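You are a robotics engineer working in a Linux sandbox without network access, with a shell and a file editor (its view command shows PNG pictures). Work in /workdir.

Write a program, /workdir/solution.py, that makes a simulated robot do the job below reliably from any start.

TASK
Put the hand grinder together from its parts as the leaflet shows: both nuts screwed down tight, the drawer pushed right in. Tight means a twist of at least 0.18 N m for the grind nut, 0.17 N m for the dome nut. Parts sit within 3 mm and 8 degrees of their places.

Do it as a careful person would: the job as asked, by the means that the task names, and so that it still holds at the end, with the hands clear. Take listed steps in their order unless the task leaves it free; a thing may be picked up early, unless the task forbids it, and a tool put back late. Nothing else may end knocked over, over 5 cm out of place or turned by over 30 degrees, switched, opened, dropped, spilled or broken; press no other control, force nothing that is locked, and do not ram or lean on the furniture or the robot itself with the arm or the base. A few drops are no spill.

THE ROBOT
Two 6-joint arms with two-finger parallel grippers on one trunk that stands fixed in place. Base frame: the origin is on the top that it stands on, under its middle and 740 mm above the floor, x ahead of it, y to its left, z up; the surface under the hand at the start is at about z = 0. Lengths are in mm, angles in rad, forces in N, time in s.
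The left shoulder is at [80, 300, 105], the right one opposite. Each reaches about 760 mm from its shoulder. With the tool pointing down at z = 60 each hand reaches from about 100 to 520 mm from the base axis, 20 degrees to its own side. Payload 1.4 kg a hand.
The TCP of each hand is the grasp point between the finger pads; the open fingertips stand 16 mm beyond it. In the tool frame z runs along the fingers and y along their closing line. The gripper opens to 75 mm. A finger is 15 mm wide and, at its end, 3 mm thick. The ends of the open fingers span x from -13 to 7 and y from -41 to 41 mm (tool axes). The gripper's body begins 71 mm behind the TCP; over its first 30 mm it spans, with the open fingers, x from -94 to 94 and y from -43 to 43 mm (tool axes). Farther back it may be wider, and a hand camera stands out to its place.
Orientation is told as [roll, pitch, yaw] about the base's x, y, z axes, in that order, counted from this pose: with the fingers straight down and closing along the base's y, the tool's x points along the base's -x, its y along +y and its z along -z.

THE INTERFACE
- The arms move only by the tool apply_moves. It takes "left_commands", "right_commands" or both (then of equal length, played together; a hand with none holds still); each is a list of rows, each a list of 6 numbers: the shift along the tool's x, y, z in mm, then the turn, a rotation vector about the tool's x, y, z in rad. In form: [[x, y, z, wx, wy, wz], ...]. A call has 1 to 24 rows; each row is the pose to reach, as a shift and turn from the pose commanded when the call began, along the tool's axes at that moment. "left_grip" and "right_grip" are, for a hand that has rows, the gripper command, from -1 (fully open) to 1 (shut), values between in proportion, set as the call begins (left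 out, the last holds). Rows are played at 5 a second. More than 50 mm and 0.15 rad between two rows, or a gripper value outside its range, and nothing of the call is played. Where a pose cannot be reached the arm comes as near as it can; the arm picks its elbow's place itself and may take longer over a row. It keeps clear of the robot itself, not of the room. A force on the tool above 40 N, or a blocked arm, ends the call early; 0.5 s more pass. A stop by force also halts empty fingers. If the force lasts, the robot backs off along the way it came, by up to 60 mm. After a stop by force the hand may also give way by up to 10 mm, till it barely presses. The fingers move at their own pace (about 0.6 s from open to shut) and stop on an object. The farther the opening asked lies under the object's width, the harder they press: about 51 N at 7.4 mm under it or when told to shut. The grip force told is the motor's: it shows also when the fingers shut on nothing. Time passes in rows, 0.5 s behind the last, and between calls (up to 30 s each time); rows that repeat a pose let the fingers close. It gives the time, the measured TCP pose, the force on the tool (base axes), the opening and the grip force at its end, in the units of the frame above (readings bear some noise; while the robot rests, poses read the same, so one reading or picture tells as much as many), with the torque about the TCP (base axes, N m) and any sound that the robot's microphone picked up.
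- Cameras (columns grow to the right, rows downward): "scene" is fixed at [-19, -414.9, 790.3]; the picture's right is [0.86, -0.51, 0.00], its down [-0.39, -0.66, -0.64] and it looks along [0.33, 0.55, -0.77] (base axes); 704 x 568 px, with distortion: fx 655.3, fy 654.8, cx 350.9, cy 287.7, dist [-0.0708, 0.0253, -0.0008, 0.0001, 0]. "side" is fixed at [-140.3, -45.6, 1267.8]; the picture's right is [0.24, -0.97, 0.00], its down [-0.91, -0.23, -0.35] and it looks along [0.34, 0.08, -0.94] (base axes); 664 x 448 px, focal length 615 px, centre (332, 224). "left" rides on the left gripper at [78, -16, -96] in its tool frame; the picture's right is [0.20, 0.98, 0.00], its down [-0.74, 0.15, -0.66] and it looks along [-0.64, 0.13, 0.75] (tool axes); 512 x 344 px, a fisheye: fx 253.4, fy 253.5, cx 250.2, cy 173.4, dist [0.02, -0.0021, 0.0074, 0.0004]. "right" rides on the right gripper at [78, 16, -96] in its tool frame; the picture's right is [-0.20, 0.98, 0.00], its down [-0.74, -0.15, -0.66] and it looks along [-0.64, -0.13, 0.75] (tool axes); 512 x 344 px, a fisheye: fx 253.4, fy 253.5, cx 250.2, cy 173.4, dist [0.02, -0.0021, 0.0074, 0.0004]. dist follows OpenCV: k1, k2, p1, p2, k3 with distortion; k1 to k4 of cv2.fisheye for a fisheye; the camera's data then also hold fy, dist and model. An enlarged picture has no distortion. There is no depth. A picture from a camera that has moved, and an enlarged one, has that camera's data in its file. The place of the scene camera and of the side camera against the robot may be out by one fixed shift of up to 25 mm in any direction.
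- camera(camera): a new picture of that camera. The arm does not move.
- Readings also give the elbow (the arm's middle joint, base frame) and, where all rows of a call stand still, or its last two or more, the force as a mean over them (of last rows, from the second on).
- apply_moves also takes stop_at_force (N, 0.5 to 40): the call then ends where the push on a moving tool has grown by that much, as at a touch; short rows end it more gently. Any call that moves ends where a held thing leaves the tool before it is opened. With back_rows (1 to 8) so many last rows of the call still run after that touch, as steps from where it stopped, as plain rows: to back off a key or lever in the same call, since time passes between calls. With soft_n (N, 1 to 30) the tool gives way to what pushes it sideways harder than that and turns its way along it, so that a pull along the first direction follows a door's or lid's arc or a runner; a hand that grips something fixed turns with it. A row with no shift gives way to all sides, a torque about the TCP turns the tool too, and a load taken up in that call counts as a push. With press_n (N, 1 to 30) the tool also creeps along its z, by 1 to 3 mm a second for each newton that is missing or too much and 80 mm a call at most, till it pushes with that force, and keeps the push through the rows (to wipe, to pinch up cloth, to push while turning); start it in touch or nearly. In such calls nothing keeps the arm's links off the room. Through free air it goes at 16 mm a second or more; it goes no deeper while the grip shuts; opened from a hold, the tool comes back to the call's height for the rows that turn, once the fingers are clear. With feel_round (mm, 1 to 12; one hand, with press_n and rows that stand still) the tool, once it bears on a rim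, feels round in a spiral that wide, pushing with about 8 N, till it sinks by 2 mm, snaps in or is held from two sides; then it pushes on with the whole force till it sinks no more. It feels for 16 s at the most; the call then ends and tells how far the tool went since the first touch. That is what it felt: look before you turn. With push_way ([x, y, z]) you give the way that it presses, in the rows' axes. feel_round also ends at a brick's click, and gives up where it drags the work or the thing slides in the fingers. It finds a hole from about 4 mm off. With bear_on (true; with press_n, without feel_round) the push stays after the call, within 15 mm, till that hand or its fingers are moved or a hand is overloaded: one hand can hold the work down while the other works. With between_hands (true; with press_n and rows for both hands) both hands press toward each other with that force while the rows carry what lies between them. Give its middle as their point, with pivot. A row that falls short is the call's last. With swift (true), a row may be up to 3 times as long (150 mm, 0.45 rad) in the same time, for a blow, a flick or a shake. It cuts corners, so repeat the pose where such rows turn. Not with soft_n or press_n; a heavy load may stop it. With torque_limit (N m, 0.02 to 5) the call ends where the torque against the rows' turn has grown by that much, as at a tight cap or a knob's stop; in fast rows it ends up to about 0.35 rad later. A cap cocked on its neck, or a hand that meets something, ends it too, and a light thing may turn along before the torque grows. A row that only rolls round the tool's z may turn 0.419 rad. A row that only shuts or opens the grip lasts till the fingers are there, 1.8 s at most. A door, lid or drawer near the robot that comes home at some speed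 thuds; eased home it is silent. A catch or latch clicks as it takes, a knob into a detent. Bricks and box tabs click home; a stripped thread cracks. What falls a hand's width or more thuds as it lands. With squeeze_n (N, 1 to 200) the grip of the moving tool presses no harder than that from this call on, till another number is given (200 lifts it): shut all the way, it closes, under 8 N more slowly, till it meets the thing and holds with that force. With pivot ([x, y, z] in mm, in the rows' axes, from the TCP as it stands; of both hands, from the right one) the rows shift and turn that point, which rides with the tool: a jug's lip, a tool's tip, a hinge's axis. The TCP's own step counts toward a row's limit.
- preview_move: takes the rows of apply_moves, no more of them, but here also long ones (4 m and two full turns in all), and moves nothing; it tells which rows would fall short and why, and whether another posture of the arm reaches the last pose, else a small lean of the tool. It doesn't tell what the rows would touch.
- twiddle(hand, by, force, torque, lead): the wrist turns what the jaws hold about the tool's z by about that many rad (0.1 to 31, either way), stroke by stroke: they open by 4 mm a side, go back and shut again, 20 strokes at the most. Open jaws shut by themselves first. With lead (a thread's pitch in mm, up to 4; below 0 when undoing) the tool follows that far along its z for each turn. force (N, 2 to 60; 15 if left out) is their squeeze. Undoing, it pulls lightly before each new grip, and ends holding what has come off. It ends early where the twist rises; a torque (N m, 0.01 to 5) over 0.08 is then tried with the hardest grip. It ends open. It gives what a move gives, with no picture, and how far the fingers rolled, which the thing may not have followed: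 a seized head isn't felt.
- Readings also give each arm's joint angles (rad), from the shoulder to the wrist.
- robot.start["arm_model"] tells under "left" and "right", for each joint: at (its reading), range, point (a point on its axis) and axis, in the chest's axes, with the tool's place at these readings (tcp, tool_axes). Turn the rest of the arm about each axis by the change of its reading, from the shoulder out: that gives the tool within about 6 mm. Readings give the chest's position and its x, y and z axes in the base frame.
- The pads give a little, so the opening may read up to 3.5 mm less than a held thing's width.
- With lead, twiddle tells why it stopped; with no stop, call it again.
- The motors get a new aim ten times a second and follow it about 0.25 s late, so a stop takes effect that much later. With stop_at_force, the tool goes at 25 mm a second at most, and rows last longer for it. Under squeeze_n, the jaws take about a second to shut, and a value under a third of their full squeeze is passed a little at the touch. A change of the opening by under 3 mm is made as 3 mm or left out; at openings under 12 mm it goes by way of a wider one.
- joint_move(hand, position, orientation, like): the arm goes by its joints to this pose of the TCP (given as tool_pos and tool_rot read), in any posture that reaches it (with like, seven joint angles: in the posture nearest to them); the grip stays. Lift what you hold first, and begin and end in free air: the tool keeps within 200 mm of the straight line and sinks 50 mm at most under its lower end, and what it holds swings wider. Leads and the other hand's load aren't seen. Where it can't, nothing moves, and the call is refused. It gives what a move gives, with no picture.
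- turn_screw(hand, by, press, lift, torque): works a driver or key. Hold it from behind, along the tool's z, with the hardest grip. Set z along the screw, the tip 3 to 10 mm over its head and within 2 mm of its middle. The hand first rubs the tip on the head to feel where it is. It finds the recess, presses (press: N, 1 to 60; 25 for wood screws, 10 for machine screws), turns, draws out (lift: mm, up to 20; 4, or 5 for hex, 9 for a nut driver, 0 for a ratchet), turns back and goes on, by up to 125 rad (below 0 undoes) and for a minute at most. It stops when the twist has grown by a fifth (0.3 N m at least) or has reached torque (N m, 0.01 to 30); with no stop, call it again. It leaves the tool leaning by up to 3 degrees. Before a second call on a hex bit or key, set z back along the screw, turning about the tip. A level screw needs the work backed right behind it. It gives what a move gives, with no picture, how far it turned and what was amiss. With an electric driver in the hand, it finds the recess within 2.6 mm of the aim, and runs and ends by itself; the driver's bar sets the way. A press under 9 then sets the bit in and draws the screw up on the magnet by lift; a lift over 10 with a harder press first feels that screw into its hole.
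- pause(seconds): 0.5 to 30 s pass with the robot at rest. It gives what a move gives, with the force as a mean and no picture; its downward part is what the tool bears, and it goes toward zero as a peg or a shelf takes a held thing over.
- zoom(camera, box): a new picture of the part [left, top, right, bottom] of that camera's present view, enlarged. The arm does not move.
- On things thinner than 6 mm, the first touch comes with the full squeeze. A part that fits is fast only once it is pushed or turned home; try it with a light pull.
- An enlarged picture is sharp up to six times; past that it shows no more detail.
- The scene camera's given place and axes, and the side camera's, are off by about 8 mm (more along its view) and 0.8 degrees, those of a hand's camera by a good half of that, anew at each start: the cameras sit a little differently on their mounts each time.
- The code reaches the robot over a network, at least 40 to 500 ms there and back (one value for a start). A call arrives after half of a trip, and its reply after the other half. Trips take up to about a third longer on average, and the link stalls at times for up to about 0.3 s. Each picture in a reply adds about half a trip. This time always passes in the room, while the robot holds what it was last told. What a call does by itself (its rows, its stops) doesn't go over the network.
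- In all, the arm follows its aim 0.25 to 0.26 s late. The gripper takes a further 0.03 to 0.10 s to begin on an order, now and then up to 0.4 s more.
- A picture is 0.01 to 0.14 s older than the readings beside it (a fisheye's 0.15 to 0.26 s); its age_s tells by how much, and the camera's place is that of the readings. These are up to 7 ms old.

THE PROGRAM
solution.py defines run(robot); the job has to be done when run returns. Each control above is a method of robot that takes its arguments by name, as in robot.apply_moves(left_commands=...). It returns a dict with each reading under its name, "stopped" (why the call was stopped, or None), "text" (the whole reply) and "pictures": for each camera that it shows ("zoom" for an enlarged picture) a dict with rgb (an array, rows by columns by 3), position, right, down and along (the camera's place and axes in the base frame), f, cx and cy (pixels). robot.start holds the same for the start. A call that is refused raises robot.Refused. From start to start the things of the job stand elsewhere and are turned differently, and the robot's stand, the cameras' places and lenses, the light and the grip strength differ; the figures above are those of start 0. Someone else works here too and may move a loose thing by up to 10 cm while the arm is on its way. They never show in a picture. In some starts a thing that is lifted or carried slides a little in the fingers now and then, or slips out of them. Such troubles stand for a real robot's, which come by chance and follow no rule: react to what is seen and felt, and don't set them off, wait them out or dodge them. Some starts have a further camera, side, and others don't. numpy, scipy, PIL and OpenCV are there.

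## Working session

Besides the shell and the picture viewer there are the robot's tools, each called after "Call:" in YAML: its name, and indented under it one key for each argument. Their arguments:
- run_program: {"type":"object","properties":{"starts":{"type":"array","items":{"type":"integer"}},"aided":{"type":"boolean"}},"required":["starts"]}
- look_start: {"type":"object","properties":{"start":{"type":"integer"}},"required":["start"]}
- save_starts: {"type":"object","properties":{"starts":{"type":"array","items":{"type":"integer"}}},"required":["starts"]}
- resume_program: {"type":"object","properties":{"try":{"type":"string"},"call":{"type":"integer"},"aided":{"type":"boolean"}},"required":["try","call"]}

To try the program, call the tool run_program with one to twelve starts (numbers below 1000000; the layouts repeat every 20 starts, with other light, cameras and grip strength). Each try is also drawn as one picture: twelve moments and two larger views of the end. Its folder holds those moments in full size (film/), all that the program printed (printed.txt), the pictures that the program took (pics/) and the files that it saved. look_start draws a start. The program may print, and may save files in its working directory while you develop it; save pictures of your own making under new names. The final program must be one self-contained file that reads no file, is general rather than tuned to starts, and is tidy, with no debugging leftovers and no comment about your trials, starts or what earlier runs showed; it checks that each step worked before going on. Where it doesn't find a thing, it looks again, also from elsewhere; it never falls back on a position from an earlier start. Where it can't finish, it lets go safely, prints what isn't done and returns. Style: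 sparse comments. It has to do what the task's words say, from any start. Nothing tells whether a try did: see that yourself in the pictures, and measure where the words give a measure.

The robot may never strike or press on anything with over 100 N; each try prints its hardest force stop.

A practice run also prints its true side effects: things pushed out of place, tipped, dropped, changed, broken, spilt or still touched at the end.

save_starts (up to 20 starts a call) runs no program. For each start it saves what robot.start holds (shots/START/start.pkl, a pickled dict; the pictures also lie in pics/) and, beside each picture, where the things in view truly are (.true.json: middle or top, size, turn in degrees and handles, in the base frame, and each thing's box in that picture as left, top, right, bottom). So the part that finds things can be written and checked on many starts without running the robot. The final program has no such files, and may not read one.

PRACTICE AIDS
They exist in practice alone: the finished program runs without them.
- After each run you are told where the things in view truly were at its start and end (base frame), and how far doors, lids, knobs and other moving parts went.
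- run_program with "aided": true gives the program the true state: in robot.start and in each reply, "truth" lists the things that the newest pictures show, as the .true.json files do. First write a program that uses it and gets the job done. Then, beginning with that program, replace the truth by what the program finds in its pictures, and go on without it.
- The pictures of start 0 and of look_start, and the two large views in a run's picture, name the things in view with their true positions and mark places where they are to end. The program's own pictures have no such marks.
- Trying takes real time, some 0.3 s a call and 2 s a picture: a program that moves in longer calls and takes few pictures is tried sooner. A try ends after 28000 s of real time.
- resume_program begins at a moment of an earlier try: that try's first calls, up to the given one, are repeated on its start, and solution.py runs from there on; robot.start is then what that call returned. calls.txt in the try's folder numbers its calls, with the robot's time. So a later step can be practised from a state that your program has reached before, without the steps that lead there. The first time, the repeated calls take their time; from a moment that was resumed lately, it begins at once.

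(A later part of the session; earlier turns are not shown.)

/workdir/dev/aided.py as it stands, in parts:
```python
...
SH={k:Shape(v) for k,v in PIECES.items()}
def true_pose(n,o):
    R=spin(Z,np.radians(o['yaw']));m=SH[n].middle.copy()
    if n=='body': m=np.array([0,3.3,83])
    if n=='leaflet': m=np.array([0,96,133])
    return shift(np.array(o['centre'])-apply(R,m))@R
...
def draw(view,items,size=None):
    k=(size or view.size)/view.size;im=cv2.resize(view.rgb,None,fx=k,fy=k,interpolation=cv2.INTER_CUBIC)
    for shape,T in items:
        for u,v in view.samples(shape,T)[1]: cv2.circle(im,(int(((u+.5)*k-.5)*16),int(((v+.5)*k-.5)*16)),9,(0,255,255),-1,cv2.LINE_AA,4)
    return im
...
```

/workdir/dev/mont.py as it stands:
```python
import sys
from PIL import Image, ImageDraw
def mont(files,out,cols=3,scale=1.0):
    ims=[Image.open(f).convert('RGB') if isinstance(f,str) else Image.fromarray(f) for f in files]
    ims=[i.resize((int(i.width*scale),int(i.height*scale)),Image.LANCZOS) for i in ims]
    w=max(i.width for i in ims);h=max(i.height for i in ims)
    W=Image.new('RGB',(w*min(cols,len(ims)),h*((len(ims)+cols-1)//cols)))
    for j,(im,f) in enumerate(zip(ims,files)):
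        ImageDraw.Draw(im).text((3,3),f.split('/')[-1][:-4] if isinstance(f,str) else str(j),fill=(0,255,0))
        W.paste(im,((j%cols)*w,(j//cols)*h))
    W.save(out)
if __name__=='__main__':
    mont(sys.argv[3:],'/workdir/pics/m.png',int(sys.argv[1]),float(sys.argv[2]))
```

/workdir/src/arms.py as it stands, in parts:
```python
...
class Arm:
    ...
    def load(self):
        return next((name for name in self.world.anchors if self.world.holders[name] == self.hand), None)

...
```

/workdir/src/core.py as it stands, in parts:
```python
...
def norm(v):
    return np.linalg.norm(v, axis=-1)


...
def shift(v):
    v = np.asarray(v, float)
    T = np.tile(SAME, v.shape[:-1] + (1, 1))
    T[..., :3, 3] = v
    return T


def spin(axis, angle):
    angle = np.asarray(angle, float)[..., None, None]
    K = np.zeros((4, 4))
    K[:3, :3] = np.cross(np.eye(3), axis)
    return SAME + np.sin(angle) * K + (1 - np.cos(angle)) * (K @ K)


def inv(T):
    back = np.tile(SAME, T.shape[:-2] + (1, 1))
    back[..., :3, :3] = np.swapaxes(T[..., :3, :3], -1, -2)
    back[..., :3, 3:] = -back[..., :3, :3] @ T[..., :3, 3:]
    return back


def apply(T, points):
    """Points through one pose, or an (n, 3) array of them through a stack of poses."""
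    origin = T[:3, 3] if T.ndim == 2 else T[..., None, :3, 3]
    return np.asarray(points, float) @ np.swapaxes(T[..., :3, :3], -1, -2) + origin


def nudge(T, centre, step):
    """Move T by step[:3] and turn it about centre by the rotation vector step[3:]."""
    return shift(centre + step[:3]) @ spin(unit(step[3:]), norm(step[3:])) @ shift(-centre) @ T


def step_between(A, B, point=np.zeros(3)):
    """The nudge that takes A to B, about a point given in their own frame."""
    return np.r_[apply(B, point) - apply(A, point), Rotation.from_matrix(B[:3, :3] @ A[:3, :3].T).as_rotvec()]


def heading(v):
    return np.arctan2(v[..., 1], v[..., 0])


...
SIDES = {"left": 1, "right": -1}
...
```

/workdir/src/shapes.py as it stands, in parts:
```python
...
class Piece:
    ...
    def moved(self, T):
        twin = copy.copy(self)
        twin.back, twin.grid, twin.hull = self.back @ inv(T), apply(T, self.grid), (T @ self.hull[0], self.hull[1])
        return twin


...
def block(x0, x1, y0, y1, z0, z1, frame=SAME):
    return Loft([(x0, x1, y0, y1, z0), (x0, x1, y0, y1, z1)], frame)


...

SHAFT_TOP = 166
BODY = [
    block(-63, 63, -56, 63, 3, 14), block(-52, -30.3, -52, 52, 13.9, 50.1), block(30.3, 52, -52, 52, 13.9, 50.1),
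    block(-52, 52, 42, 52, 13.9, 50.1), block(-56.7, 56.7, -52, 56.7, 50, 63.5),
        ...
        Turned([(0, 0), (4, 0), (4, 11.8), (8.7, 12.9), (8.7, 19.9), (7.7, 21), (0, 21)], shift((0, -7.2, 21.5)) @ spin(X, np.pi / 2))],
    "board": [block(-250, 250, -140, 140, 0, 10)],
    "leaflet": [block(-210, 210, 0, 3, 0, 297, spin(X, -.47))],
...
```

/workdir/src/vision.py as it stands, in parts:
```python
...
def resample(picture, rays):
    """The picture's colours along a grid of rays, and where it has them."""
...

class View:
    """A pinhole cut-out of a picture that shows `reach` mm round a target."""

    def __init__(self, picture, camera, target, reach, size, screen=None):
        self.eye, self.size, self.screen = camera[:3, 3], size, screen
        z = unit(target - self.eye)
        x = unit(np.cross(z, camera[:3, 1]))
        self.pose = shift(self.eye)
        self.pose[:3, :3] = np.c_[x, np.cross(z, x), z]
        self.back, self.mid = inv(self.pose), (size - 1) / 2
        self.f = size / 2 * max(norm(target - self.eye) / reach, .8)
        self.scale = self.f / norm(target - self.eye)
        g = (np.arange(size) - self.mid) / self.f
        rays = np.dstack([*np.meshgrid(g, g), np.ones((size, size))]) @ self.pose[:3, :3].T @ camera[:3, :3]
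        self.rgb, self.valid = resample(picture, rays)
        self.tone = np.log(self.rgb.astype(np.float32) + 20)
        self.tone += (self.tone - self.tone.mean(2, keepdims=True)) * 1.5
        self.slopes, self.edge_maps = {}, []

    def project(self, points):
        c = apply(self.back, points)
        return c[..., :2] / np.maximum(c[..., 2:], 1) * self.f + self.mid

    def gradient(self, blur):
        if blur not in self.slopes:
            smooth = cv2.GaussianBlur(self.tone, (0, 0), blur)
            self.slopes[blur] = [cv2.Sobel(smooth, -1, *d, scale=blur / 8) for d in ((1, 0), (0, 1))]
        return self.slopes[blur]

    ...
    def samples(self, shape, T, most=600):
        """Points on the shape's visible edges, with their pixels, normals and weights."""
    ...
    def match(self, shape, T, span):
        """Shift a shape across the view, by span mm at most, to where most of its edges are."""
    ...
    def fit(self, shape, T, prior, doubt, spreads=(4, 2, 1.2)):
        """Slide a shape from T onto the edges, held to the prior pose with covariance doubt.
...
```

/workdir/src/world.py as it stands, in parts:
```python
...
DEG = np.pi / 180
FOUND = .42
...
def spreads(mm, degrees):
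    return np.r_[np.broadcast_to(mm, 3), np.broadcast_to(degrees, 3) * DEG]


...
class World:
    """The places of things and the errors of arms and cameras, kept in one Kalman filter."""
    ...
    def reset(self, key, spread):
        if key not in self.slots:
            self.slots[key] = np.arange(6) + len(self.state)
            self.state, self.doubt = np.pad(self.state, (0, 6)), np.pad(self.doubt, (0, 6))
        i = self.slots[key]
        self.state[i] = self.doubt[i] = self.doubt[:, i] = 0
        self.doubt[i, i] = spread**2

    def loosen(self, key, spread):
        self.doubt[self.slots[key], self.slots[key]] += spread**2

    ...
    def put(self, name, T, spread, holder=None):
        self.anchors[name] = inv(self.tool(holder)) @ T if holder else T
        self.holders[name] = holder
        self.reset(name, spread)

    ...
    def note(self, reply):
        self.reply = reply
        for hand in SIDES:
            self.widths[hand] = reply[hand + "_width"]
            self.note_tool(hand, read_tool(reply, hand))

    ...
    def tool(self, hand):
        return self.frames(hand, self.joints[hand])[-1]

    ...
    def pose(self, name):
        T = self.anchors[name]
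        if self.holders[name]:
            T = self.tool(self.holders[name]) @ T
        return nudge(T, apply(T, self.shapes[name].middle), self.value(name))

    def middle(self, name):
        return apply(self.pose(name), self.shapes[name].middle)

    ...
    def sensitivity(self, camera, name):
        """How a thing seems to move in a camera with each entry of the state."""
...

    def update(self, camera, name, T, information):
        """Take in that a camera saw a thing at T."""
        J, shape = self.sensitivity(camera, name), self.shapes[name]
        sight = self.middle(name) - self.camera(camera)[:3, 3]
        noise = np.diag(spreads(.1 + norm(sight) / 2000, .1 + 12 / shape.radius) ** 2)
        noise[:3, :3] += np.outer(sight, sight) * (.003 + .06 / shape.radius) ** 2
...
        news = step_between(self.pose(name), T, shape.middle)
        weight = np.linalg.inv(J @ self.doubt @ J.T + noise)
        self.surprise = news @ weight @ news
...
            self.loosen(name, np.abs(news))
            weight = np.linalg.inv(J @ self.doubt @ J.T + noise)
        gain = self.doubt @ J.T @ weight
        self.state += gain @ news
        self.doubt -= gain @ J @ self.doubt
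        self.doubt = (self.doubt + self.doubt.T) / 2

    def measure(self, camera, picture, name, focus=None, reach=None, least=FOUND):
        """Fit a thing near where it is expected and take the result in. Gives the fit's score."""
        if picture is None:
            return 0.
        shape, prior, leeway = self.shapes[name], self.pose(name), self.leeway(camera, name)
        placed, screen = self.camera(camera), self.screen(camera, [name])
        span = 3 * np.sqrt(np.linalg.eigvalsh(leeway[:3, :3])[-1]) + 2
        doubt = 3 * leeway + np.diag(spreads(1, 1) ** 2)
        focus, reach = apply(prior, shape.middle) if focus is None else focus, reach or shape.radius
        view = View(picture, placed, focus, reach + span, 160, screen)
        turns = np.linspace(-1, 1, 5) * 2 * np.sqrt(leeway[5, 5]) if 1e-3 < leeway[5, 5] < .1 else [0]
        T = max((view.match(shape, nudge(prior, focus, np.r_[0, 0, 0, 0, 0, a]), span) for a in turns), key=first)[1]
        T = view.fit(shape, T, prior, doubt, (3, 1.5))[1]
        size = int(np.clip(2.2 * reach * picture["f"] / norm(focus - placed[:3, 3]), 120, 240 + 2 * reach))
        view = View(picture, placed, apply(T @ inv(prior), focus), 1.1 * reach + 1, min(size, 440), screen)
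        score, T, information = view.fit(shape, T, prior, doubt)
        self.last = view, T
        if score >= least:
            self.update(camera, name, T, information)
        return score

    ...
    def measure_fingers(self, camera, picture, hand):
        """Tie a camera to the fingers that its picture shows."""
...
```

View /workdir/pics/m.png

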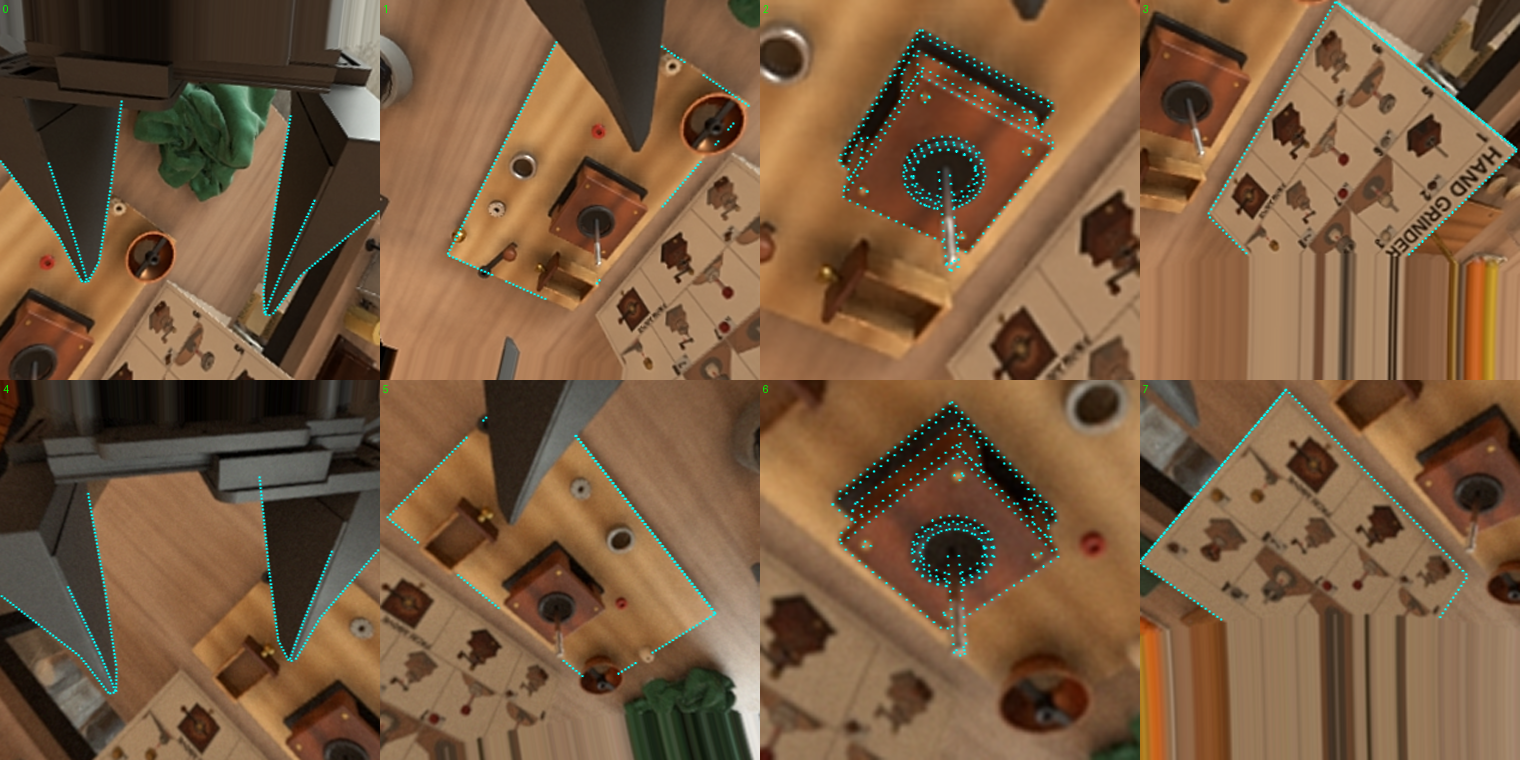

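Call:
run_program:
  starts: [20,21,22,23]
  aided: true

```text
start 20: the program ran to its end; ended at 19 s after 28 calls; force stops 0; side effects: none; picture: runs/031_start20/film.png
truly, at the start (base frame, mm): hand grinder body middle [395.0, 14.0, 93.0], turned 139.0 degrees; cone burr middle [224.0, 151.0, 21.0], turned 167.0 degrees; ring burr middle [305.0, 310.0, 17.0], turned 61.0 degrees; copper hopper middle [458.0, 165.0, 36.0], turned 120.0 degrees; lock ring middle [220.0, -65.0, 15.0], turned -154.0 degrees; hand grinder crank middle [228.0, 59.0, 28.0], turned 90.0 degrees; hand grinder drawer middle [371.0, -134.0, 31.0], turned -101.0 degrees; grind nut middle [191.0, -27.0, 15.0], turned 0.0 degrees; dome nut middle [198.0, -176.0, 20.0], turned 154.0 degrees; green staff t-shirt middle [462.0, 492.0, 40.0], its own corners (two of the hem, then the upper outer ends) [[515.0, 377.0, 2.0], [345.0, 520.0, 2.0], [349.0, 502.0, 19.0], [515.0, 488.0, 1.0]], the middle of its top edge [395.0, 555.0, 11.0], 14% lying open; grinder parts board middle [333.0, 42.0, 5.0], turned -101.0 degrees; grinder leaflet middle [629.0, 44.0, 133.0], turned -95.0 degrees
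truly, at the end (base frame, mm): hand grinder body middle [395.0, 14.0, 93.0], turned 139.0 degrees; cone burr middle [224.0, 151.0, 21.0], turned 167.0 degrees; ring burr middle [305.0, 310.0, 17.0], turned 61.0 degrees; copper hopper middle [458.0, 165.0, 36.0], turned 120.0 degrees; lock ring middle [220.0, -65.0, 15.0], turned -154.0 degrees; hand grinder crank middle [228.0, 59.0, 28.0], turned 90.0 degrees; hand grinder drawer middle [371.0, -134.0, 31.0], turned -101.0 degrees; grind nut middle [191.0, -27.0, 15.0], turned 0.0 degrees; dome nut middle [198.0, -176.0, 20.0], turned 154.0 degrees; grinder parts board middle [333.0, 42.0, 5.0], turned -101.0 degrees
scene [0.73 0.68 0.66 0.   0.91]
right [0.84 0.72 0.63 0.29 0.53 0.74]
left [0.85 0.59 0.62 0.51 0.59 0.9 ]
side [0.82 0.7  0.54 0.68 0.89]

start 21: the program ran to its end; ended at 19 s after 28 calls; force stops 0; side effects: none; picture: runs/031_start21/film.png
truly, at the start (base frame, mm): hand grinder body middle [390.0, 163.0, 93.0], turned 24.0 degrees; cone burr middle [464.0, 359.0, 14.0], turned -92.0 degrees; ring burr middle [226.0, 167.0, 20.0], turned -160.0 degrees; copper hopper middle [259.0, 383.0, 36.0], turned -59.0 degrees; lock ring middle [279.0, 62.0, 15.0], turned -94.0 degrees; hand grinder crank middle [182.0, 39.0, 18.0], turned -80.0 degrees; hand grinder drawer middle [383.0, -21.0, 31.0], turned 126.0 degrees; grind nut middle [246.0, 103.0, 15.0], turned 22.0 degrees; dome nut middle [280.0, -81.0, 20.0], turned 62.0 degrees; grinder parts board middle [320.0, 169.0, 5.0], turned -85.0 degrees; grinder leaflet middle [588.0, 194.0, 133.0], turned -85.0 degrees; green staff t-shirt middle [335.0, 626.0, 40.0], its own corners (two of the hem, then the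 upper outer ends) [[410.0, 525.0, 2.0], [214.0, 629.0, 2.0], [222.0, 613.0, 19.0], [387.0, 633.0, 1.0]], the middle of its top edge [257.0, 674.0, 11.0], 14% lying open; coffee filter bag middle [790.0, 296.0, 168.0], turned 107.0 degrees; label roll middle [768.0, 528.0, 189.0], turned 95.0 degrees
truly, at the end (base frame, mm): hand grinder body middle [390.0, 163.0, 93.0], turned 24.0 degrees; cone burr middle [464.0, 359.0, 14.0], turned -92.0 degrees; ring burr middle [226.0, 167.0, 20.0], turned -160.0 degrees; copper hopper middle [259.0, 383.0, 36.0], turned -59.0 degrees; lock ring middle [279.0, 62.0, 15.0], turned -94.0 degrees; hand grinder crank middle [182.0, 39.0, 18.0], turned -80.0 degrees; hand grinder drawer middle [383.0, -21.0, 31.0], turned 126.0 degrees; grind nut middle [246.0, 103.0, 15.0], turned 22.0 degrees; dome nut middle [280.0, -81.0, 20.0], turned 62.0 degrees; grinder parts board middle [320.0, 169.0, 5.0], turned -85.0 degrees; grinder leaflet middle [588.0, 194.0, 133.0], turned -85.0 degrees
scene [0.64 0.69 0.66 0.72 0.81]
right [0.86 0.74 0.57 0.5  0.59 0.67]
left [0.78 0.68 0.65 0.25 0.39 0.79]
side [0.84 0.78 0.46 0.58 0.83]

start 22: the program ran to its end; ended at 30 s after 28 calls; force stops 0; side effects: none; picture: runs/031_start22/film.png
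truly, at the start (base frame, mm): hand grinder body middle [368.0, -41.0, 93.0], turned -91.0 degrees; cone burr middle [304.0, 135.0, 21.0], turned -152.0 degrees; ring burr middle [309.0, 223.0, 16.0], turned 144.0 degrees; copper hopper middle [415.0, 89.0, 36.0], turned -96.0 degrees; lock ring middle [176.0, 16.0, 5.0], turned 162.0 degrees; hand grinder crank middle [225.0, -17.0, 28.0], turned 75.0 degrees; hand grinder drawer middle [412.0, -229.0, 31.0], turned 142.0 degrees; grind nut middle [182.0, -130.0, 12.0], turned 71.0 degrees; dome nut middle [278.0, -275.0, 20.0], turned 28.0 degrees; green staff t-shirt middle [399.0, 412.0, 40.0], its own corners (two of the hem, then the upper outer ends) [[461.0, 303.0, 2.0], [280.0, 430.0, 2.0], [285.0, 413.0, 19.0], [452.0, 413.0, 1.0]], the middle of its top edge [327.0, 470.0, 11.0], 14% lying open; grinder parts board middle [330.0, -40.0, 5.0], turned -91.0 degrees; grinder leaflet middle [602.0, -63.0, 133.0], turned -92.0 degrees; label roll middle [817.0, 264.0, 189.0], turned 89.0 degrees
truly, at the end (base frame, mm): hand grinder body middle [368.0, -41.0, 93.0], turned -91.0 degrees; cone burr middle [304.0, 135.0, 21.0], turned -152.0 degrees; ring burr middle [309.0, 223.0, 16.0], turned 144.0 degrees; copper hopper middle [415.0, 89.0, 36.0], turned -96.0 degrees; lock ring middle [176.0, 16.0, 5.0], turned 162.0 degrees; hand grinder crank middle [225.0, -17.0, 28.0], turned 75.0 degrees; hand grinder drawer middle [412.0, -229.0, 31.0], turned 142.0 degrees; grind nut middle [182.0, -130.0, 12.0], turned 71.0 degrees; dome nut middle [278.0, -275.0, 20.0], turned 28.0 degrees; green staff t-shirt middle [399.0, 412.0, 40.0], its own corners (two of the hem, then the upper outer ends) [[461.0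, 303.0, 2.0], [280.0, 430.0, 2.0], [285.0, 413.0, 19.0], [452.0, 413.0, 1.0]], the middle of its top edge [327.0, 469.0, 12.0], 14% lying open; grinder parts board middle [330.0, -40.0, 5.0], turned -91.0 degrees
scene [0.72 0.72 0.59 0.55 0.59]
right [0.88 0.77 0.62 0.32 0.58 0.18]
left [0.92 0.78 0.61 0.47 0.5  0.28]
side [0.81 0.69 0.66 0.61 0.21]

start 23: the program ran to its end; ended at 22 s after 28 calls; force stops 0; side effects: none; picture: runs/031_start23/film.png
truly, at the start (base frame, mm): hand grinder body middle [384.0, 58.0, 93.0], turned 163.0 degrees; cone burr middle [147.0, 273.0, 16.0], turned 70.0 degrees; ring burr middle [188.0, 8.0, 20.0], turned 110.0 degrees; copper hopper middle [380.0, 239.0, 36.0], turned -138.0 degrees; lock ring middle [246.0, 110.0, 15.0], turned -115.0 degrees; hand grinder crank middle [303.0, -110.0, 28.0], turned -84.0 degrees; hand grinder drawer middle [409.0, -108.0, 31.0], turned -84.0 degrees; grind nut middle [123.0, 4.0, 5.0], turned -39.0 degrees; dome nut middle [147.0, -175.0, 11.0], turned -119.0 degrees; green staff t-shirt middle [333.0, 533.0, 40.0], its own corners (two of the hem, then the upper outer ends) [[410.0, 434.0, 2.0], [213.0, 535.0, 2.0], [220.0, 519.0, 19.0], [385.0, 541.0, 1.0]], the middle of its top edge [254.0, 580.0, 11.0], 14% lying open; grinder leaflet middle [588.0, 114.0, 133.0], turned -87.0 degrees; grinder parts board middle [323.0, 50.0, 5.0], turned -84.0 degrees; label roll middle [767.0, 443.0, 189.0], turned 96.0 degrees
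truly, at the end (base frame, mm): hand grinder body middle [384.0, 58.0, 93.0], turned 163.0 degrees; cone burr middle [147.0, 273.0, 16.0], turned 70.0 degrees; ring burr middle [188.0, 8.0, 20.0], turned 110.0 degrees; copper hopper middle [380.0, 239.0, 36.0], turned -138.0 degrees; lock ring middle [246.0, 110.0, 15.0], turned -115.0 degrees; hand grinder crank middle [303.0, -110.0, 28.0], turned -84.0 degrees; hand grinder drawer middle [409.0, -108.0, 31.0], turned -84.0 degrees; grind nut middle [123.0, 4.0, 5.0], turned -39.0 degrees; dome nut middle [147.0, -175.0, 11.0], turned -119.0 degrees; grinder parts board middle [323.0, 50.0, 5.0], turned -84.0 degrees; grinder leaflet middle [588.0, 114.0, 133.0], turned -87.0 degrees
scene [0.72 0.71 0.71 0.65 0.45]
right [0.91 0.79 0.64 0.37 0.62 0.27]
left [0.83 0.73 0.61 0.47 0.51 0.34]
side [0.81 0.69 0.71 0.62 0.75]
```

```bash
cd /workdir; ls src runs | tail -14 | tr '\n' ' '
cd dev; cat > s1.py <<'E'
from aided import *
ims=[]
for s in range(20,24):
    log=pickle.load(open(f'../runs/031_start{s}/survey.pkl','rb'))
    for c in SIDES:
        for cc,n,P in log['pics']:
            if cc==c and n: ims.append(cv2.resize(P['rgb'],(150,150),interpolation=cv2.INTER_AREA) if P else np.zeros((150,150,3),np.uint8))
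mont(ims,'../pics/m.png',9)
E
python3 s1.py
```

```text
030_start5 030_start7 031_start20 031_start21 031_start22 031_start23  src: __pycache__ arms.py core.py shapes.py vision.py world.py 
```

View /workdir/pics/m.png

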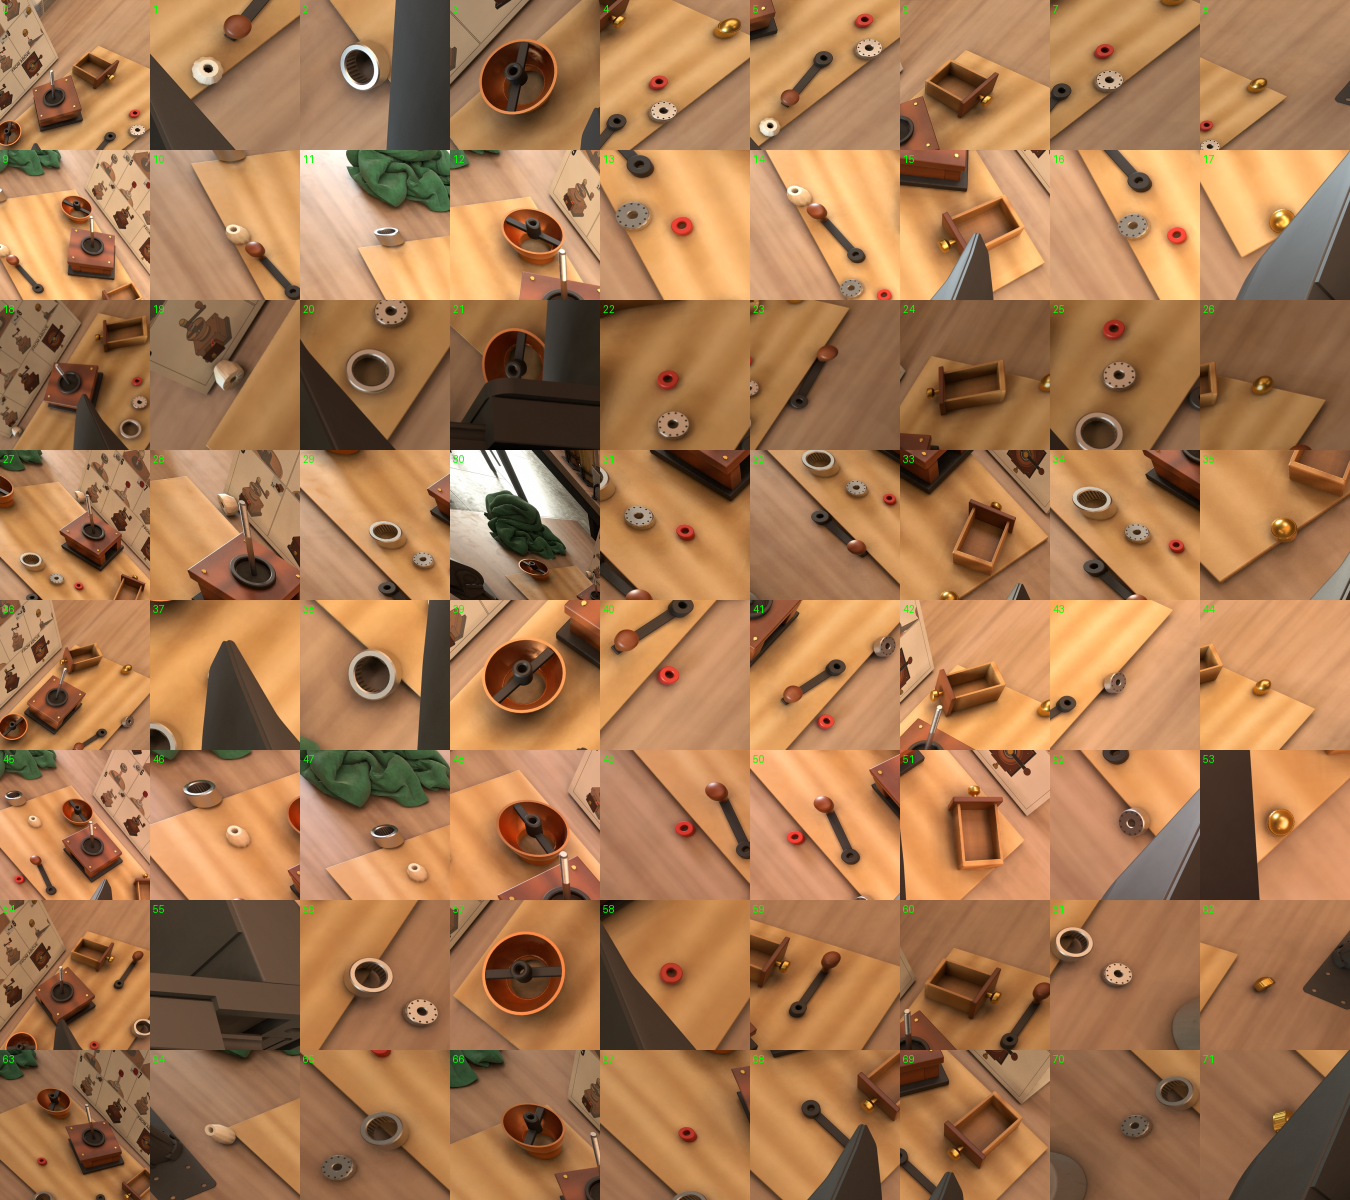

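```bash
cd /workdir/src; python3 - <<'E'
s=open('world.py').read()
a=s.index('    def update(');b=s.index('    def measure(')
s=s[:a]+'''    def absorb(self, J, news, noise):
        gain = self.doubt @ J.T @ np.linalg.inv(J @ self.doubt @ J.T + noise)
        self.state += gain @ news
        self.doubt -= gain @ J @ self.doubt
        self.doubt = (self.doubt + self.doubt.T) / 2

    def update(self, camera, name, T, information):
        """Take in that a camera saw a thing at T. A surprising sight is put down to the thing having moved."""
        J, shape = self.sensitivity(camera, name), self.shapes[name]
        sight = self.middle(name) - self.camera(camera)[:3, 3]
        noise = np.diag(spreads(.1 + norm(sight) / 2000, .1 + 12 / shape.radius) ** 2)
        noise[:3, :3] += np.outer(sight, sight) * (.003 + .06 / shape.radius) ** 2
        noise += np.linalg.inv(information + np.diag(spreads(100, 300) ** -2))
        news = step_between(self.pose(name), T, shape.middle)
        self.surprise = news @ np.linalg.solve(J @ self.doubt @ J.T + noise, news)
        if self.surprise > 30 and name not in SIDES:
            self.loosen(name, np.abs(news))
        self.absorb(J, news, noise)

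    def support(self, point):
        if "board" in self.anchors and (np.abs(apply(inv(self.pose("board")), point)[:2]) < BOARD[:2]).all():
            return BOARD[2]
        return 0

    def laid(self, name, T):
        """T, lowered or raised till the thing bears on the board or the table."""
        points = apply(T, self.shapes[name].start)
        low = points[:, 2].min()
        return shift(Z * (self.support(points[points[:, 2] < low + 1].mean(0)) - low)) @ T

    def rest(self, name):
        """Take in that a thing lies on something, and lies flat if it nearly does."""
        T = self.pose(name)
        turn = np.cross(T[:3, 2], Z * np.sign(T[2, 2]))
        flat = norm(turn) < min(7 * DEG, 3.5 / self.shapes[name].radius + 2 * DEG)
        level = nudge(T, self.middle(name), np.r_[0, 0, 0, turn * flat])
        rows = [2, 3, 4] if flat else [2]
        news = step_between(T, self.laid(name, level), self.shapes[name].middle)[rows]
        self.absorb(np.eye(len(self.state))[self.slots[name][rows]], news, np.diag(spreads(.4 if flat else 1.5, .2)[rows] ** 2))

'''+s[b:]
s=s.replace("""        self.anchors[name] = inv(self.tool(holder)) @ T if holder else T
        self.holders[name] = holder
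        self.reset(name, spread)""","""        self.anchors[name] = inv(self.tool(holder)) @ T if holder else T
        self.holders[name] = holder
        self.reset(name, spread)""")
open('world.py','w').write(s)
s=open('shapes.py').read()
s=s.replace('SHAFT_TOP = 166\n','SHAFT_TOP = 166\nBOARD = np.array([250, 140, 10])\n').replace('"board": [block(-250, 250, -140, 140, 0, 10)],','"board": [block(-BOARD[0], BOARD[0], -BOARD[1], BOARD[1], 0, BOARD[2])],')
open('shapes.py','w').write(s)
E
cat > survey.py <<'E'
from arms import *

# ---------------------------------------------------------------- finding things

LARGE = ("body", "hopper", "drawer", "crank")
# the small parts' colours beside the board's: log of red to green, and of blue to green
TINTS = {"ring burr": (-.1, .4), "cone burr": (-.1, .4), "grind nut": (-.1, .4), "dome nut": (0, -.3), "lock ring": (.6, .4)}
TWO_FACED = ("ring burr", "grind nut", "lock ring")
MIDDLE = np.array([330., 50, 10])


def circle(count):
    return np.arange(count) * 2 * np.pi / count


def attitudes(name, rough=False):
    """The ways in which a thing may lie."""
    if name in TINTS:
        tilts = {0: 1, 90: 6} if rough else {0: 1, 22: 6, 45: 10, 68: 12, 90: 12, 112: 12, 145: 8, 180: 1}
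        return [spin(Z, a) @ spin(Y, tilt * DEG) for tilt, count in tilts.items() for a in circle(count) if tilt <= 90 or name not in TWO_FACED]
    if name == "crank":
        return [spin(Z, a) @ spin(X, roll * DEG) for roll in (0, 76, -76) for a in circle(30)]
    return list(spin(Z, circle(36)[:{"body": 9 if rough else 36, "hopper": 18, "drawer": 36}[name]]))


def chroma(pixels):
    r, g, b = np.log(np.mean(pixels, 0) + 8)
    return np.array([r - g, b - g])


class Survey:
    def __init__(self, world, arms):
        self.world, self.arms = world, arms
        self.overviews, self.white = {}, {}

    def overview(self, camera):
        """A whole picture, with the camera's error taken out by means of what is known already."""
        world = self.world
        self.overviews[camera] = picture = world.picture(camera)
        if camera in SIDES and world.widths[camera] > 72:
            world.measure_fingers(camera, picture, camera)
        if "board" not in world.anchors:
            self.find_board(camera)
        if "board" in world.anchors and world.measure(camera, picture, "board") > FOUND:
            grid = np.array([(x, y, 1) for x in np.linspace(-.9, .9, 15) for y in np.linspace(-.9, .9, 9)]) * BOARD
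            points, placed = apply(world.pose("board"), grid), world.camera(camera)
            rgb, valid = resample(picture, apply(inv(placed), points).reshape(15, 9, 3))
            clear = valid.ravel() & ~world.screen(camera)(points, placed[:3, 3])
            self.white[camera] = chroma([np.median(rgb.reshape(-1, 3)[clear], 0)])
        else:
            del self.overviews[camera]

    def view(self, camera, spot, reach, size, picture=None):
        return View(picture or self.overviews[camera], self.world.camera(camera), spot, reach, size, self.world.screen(camera))

    def find_board(self, camera):
        shape, view = self.world.shapes["board"], self.view(camera, MIDDLE, 480, 200)
        places = itertools.product((-60, 0, 60), (-120, -40, 40, 120), circle(90)[:45])
        guesses = [view.match(shape, shift(MIDDLE + [x, y, -10]) @ spin(Z, yaw), 70) for x, y, yaw in places]
        fits = [view.fit(shape, T, T, np.diag(spreads(30, 4) ** 2)) for _, T in sorted(guesses, key=first)[-8:]]
        score, T, _ = max(fits, key=first)
        if score > .55:
            away = heading(T[:3, 0]) + np.pi * (T[:2, 1] @ T[:2, 3] < 0)
            self.world.put("board", shift(T[:3, 3] * [1, 1, 0]) @ spin(Z, away), spreads([40, 40, .1], [.01, .01, 4]))

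    def find_leaflet(self):
        """Its stand is looked for all along the board's far side."""
        world, shape = self.world, self.world.shapes["leaflet"]
        places = itertools.product(range(-200, 201, 20), range(150, 241, 15), np.arange(-9, 10, 3) * DEG)
        poses = [world.pose("board") @ shift((x, y, 0)) @ spin(Z, yaw) for x, y, yaw in places]
        views = {camera: self.view(camera, apply(world.pose("board"), (0, 240, 100)), 450, 220) for camera in self.overviews}
        support = [sum(view.match(shape, T, 4)[0] for view in views.values()) for T in poses]
        world.put("leaflet", poses[np.argmax(support)], spreads([10, 10, .5], [.2, .2, 2]))
        for camera, picture in self.overviews.items():
            world.measure(camera, picture, "leaflet")

    def spots(self):
        """Places round the board where a picture shows something compact that is not known yet."""
        world, found = self.world, []
        grid = np.dstack([*np.meshgrid(np.arange(-480, 480, 2.), np.arange(-380, 300, 2.)), np.full((340, 480), 18)])
        points = apply(world.pose("board"), grid)
        for camera, picture in self.overviews.items():
            placed, screen = world.camera(camera), world.screen(camera)
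            rgb, valid = resample(picture, apply(inv(placed), points))
            tone = cv2.GaussianBlur(tones(rgb), (0, 0), 1)
            gx, gy = np.gradient(tone, axis=(0, 1))
            a, b, c = (cv2.GaussianBlur((u * v).sum(2), (0, 0), 4) for u, v in ((gx, gx), (gx, gy), (gy, gy)))
            busy = np.sqrt(np.maximum(a + c - np.hypot(a - c, 2 * b), 0)) * cv2.erode(valid.astype(np.uint8), np.ones((7, 7)))
            peaks = (busy == cv2.dilate(busy, np.ones((17, 17)))) & (busy > .012) & (points[..., 0] > 20)
            for spot, strength, colour in zip(points[peaks], busy[peaks], cv2.blur(rgb, (9, 9))[peaks]):
                around = spot + 9 * spin(Z, circle(6))[:, :3, 0] - 8 * Z
                if chroma([colour])[0] - self.white[camera][0] > -.45 and screen(around, placed[:3, 3]).sum() < 2:
                    found.append((strength, camera, spot))
        return [(camera, spot) for _, camera, spot in found]

    def guesses(self, name, view, spot, span, rough=False):
        shape = self.world.shapes[name]
        poses = (self.world.laid(name, shift(spot - apply(R, shape.middle)) @ R) for R in attitudes(name, rough))
        return sorted((view.match(shape, T, span) for T in poses), key=first, reverse=True)

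    def recognise(self, name, camera, picture, spot, span):
        """How well, and in which pose, a thing fits a close picture."""
        shape, fits = self.world.shapes[name], []
        view = self.view(camera, spot, shape.radius + span + 3, 170, picture)
        doubt = np.diag(spreads([8, 8, 4], [10, 10, .1] if name in TINTS else [.5, .5, 6] if name == "body" else [5, 5, 6]) ** 2)
        for _, T in self.guesses(name, view, spot, span)[:8]:
            T = view.fit(shape, T, self.world.laid(name, T), doubt, (2.5, 1.2))[1]
            close = self.view(camera, apply(T, shape.middle), 1.2 * shape.radius, int(90 + 2.5 * shape.radius), picture)
            score, T, _ = close.fit(shape, T, self.world.laid(name, T), doubt, (2.5, 1.2))
            outline = close.samples(shape, T)[1]
            score *= min(1, len(outline) / 40)
            if name in TINTS and len(outline):
                inside = cv2.fillConvexPoly(np.zeros(close.valid.shape, np.uint8), cv2.convexHull(outline.astype(np.int32)), 1)
                self.tint = tint = chroma(close.rgb[inside > 0]) - self.white[camera]
                score -= max(norm(tint - TINTS[name]) - .3, 0) * self.K
            fits.append((score + .03 * (T[2, 2] > .98), name, T))
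        return max(fits, key=first)
    K=0
E
python3 - <<'E'
s=open('/workdir/src/vision.py').read()
s=s.replace('''        self.tone = np.log(self.rgb.astype(np.float32) + 20)
        self.tone += (self.tone - self.tone.mean(2, keepdims=True)) * 1.5
''','''        self.tone = tones(self.rgb)
''').replace('''class View:''','''def tones(rgb):
    """Log colours with their hue brought out."""
    tone = np.log(rgb.astype(np.float32) + 20)
    return tone + 1.5 * (tone - tone.mean(2, keepdims=True))


class View:''')
open('/workdir/src/vision.py','w').write(s)
E
cd ../dev; cat > s2.py <<'E'
from aided import *
from survey import *
import types
def load(s):
    log=pickle.load(open(f'../runs/031_start{s}/survey.pkl','rb'));P={c:p for c,n,p in log['pics'] if n is None}
    rob=types.SimpleNamespace(start=log['start'],camera=lambda camera:dict(pictures={camera:P[camera]}))
    w=World(rob);w.note(log['reply']);return log,w,Survey(w,None)
if __name__=='__main__':
  ims=[]
  for s in map(int,sys.argv[1:]):
    log,w,S=load(s);t0=time.time()
    for c in('right','left','scene','side'): S.overview(c)
    t1=time.time();S.find_leaflet();t2=time.time();sp=S.spots()
    print(s,list(S.overviews),[(w.middle(n)-apply(true_pose(n,log['truth'][n]),SH[n].middle)).round() for n in('board','leaflet')],len(sp),round(t1-t0),round(t2-t1),round(time.time()-t2))
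    for c in S.overviews:
        v=S.view(c,w.middle('board')+[40,0,0],480,380);im=draw(v,[(SH[n],w.pose(n)) for n in('board','leaflet')])
        for cc,p in sp:
            if cc==c: cv2.circle(im,v.project(p).astype(int).tolist(),5,(0,255,0))
        ims.append(im)
  mont(ims,'../pics/m.png',4)
E
python3 s2.py 21 22 23
```

```text
21 ['right', 'left', 'scene', 'side'] [array([14., -1., -0.]), array([22., -2.,  3.])] 217 3 8 0
22 ['right', 'left', 'scene', 'side'] [array([ 2.,  0., -0.]), array([ -3.,   1., -12.])] 192 2 6 0
23 ['right', 'left', 'scene', 'side'] [array([17.,  3.,  6.]), array([16.,  4., 24.])] 232 2 6 0
```

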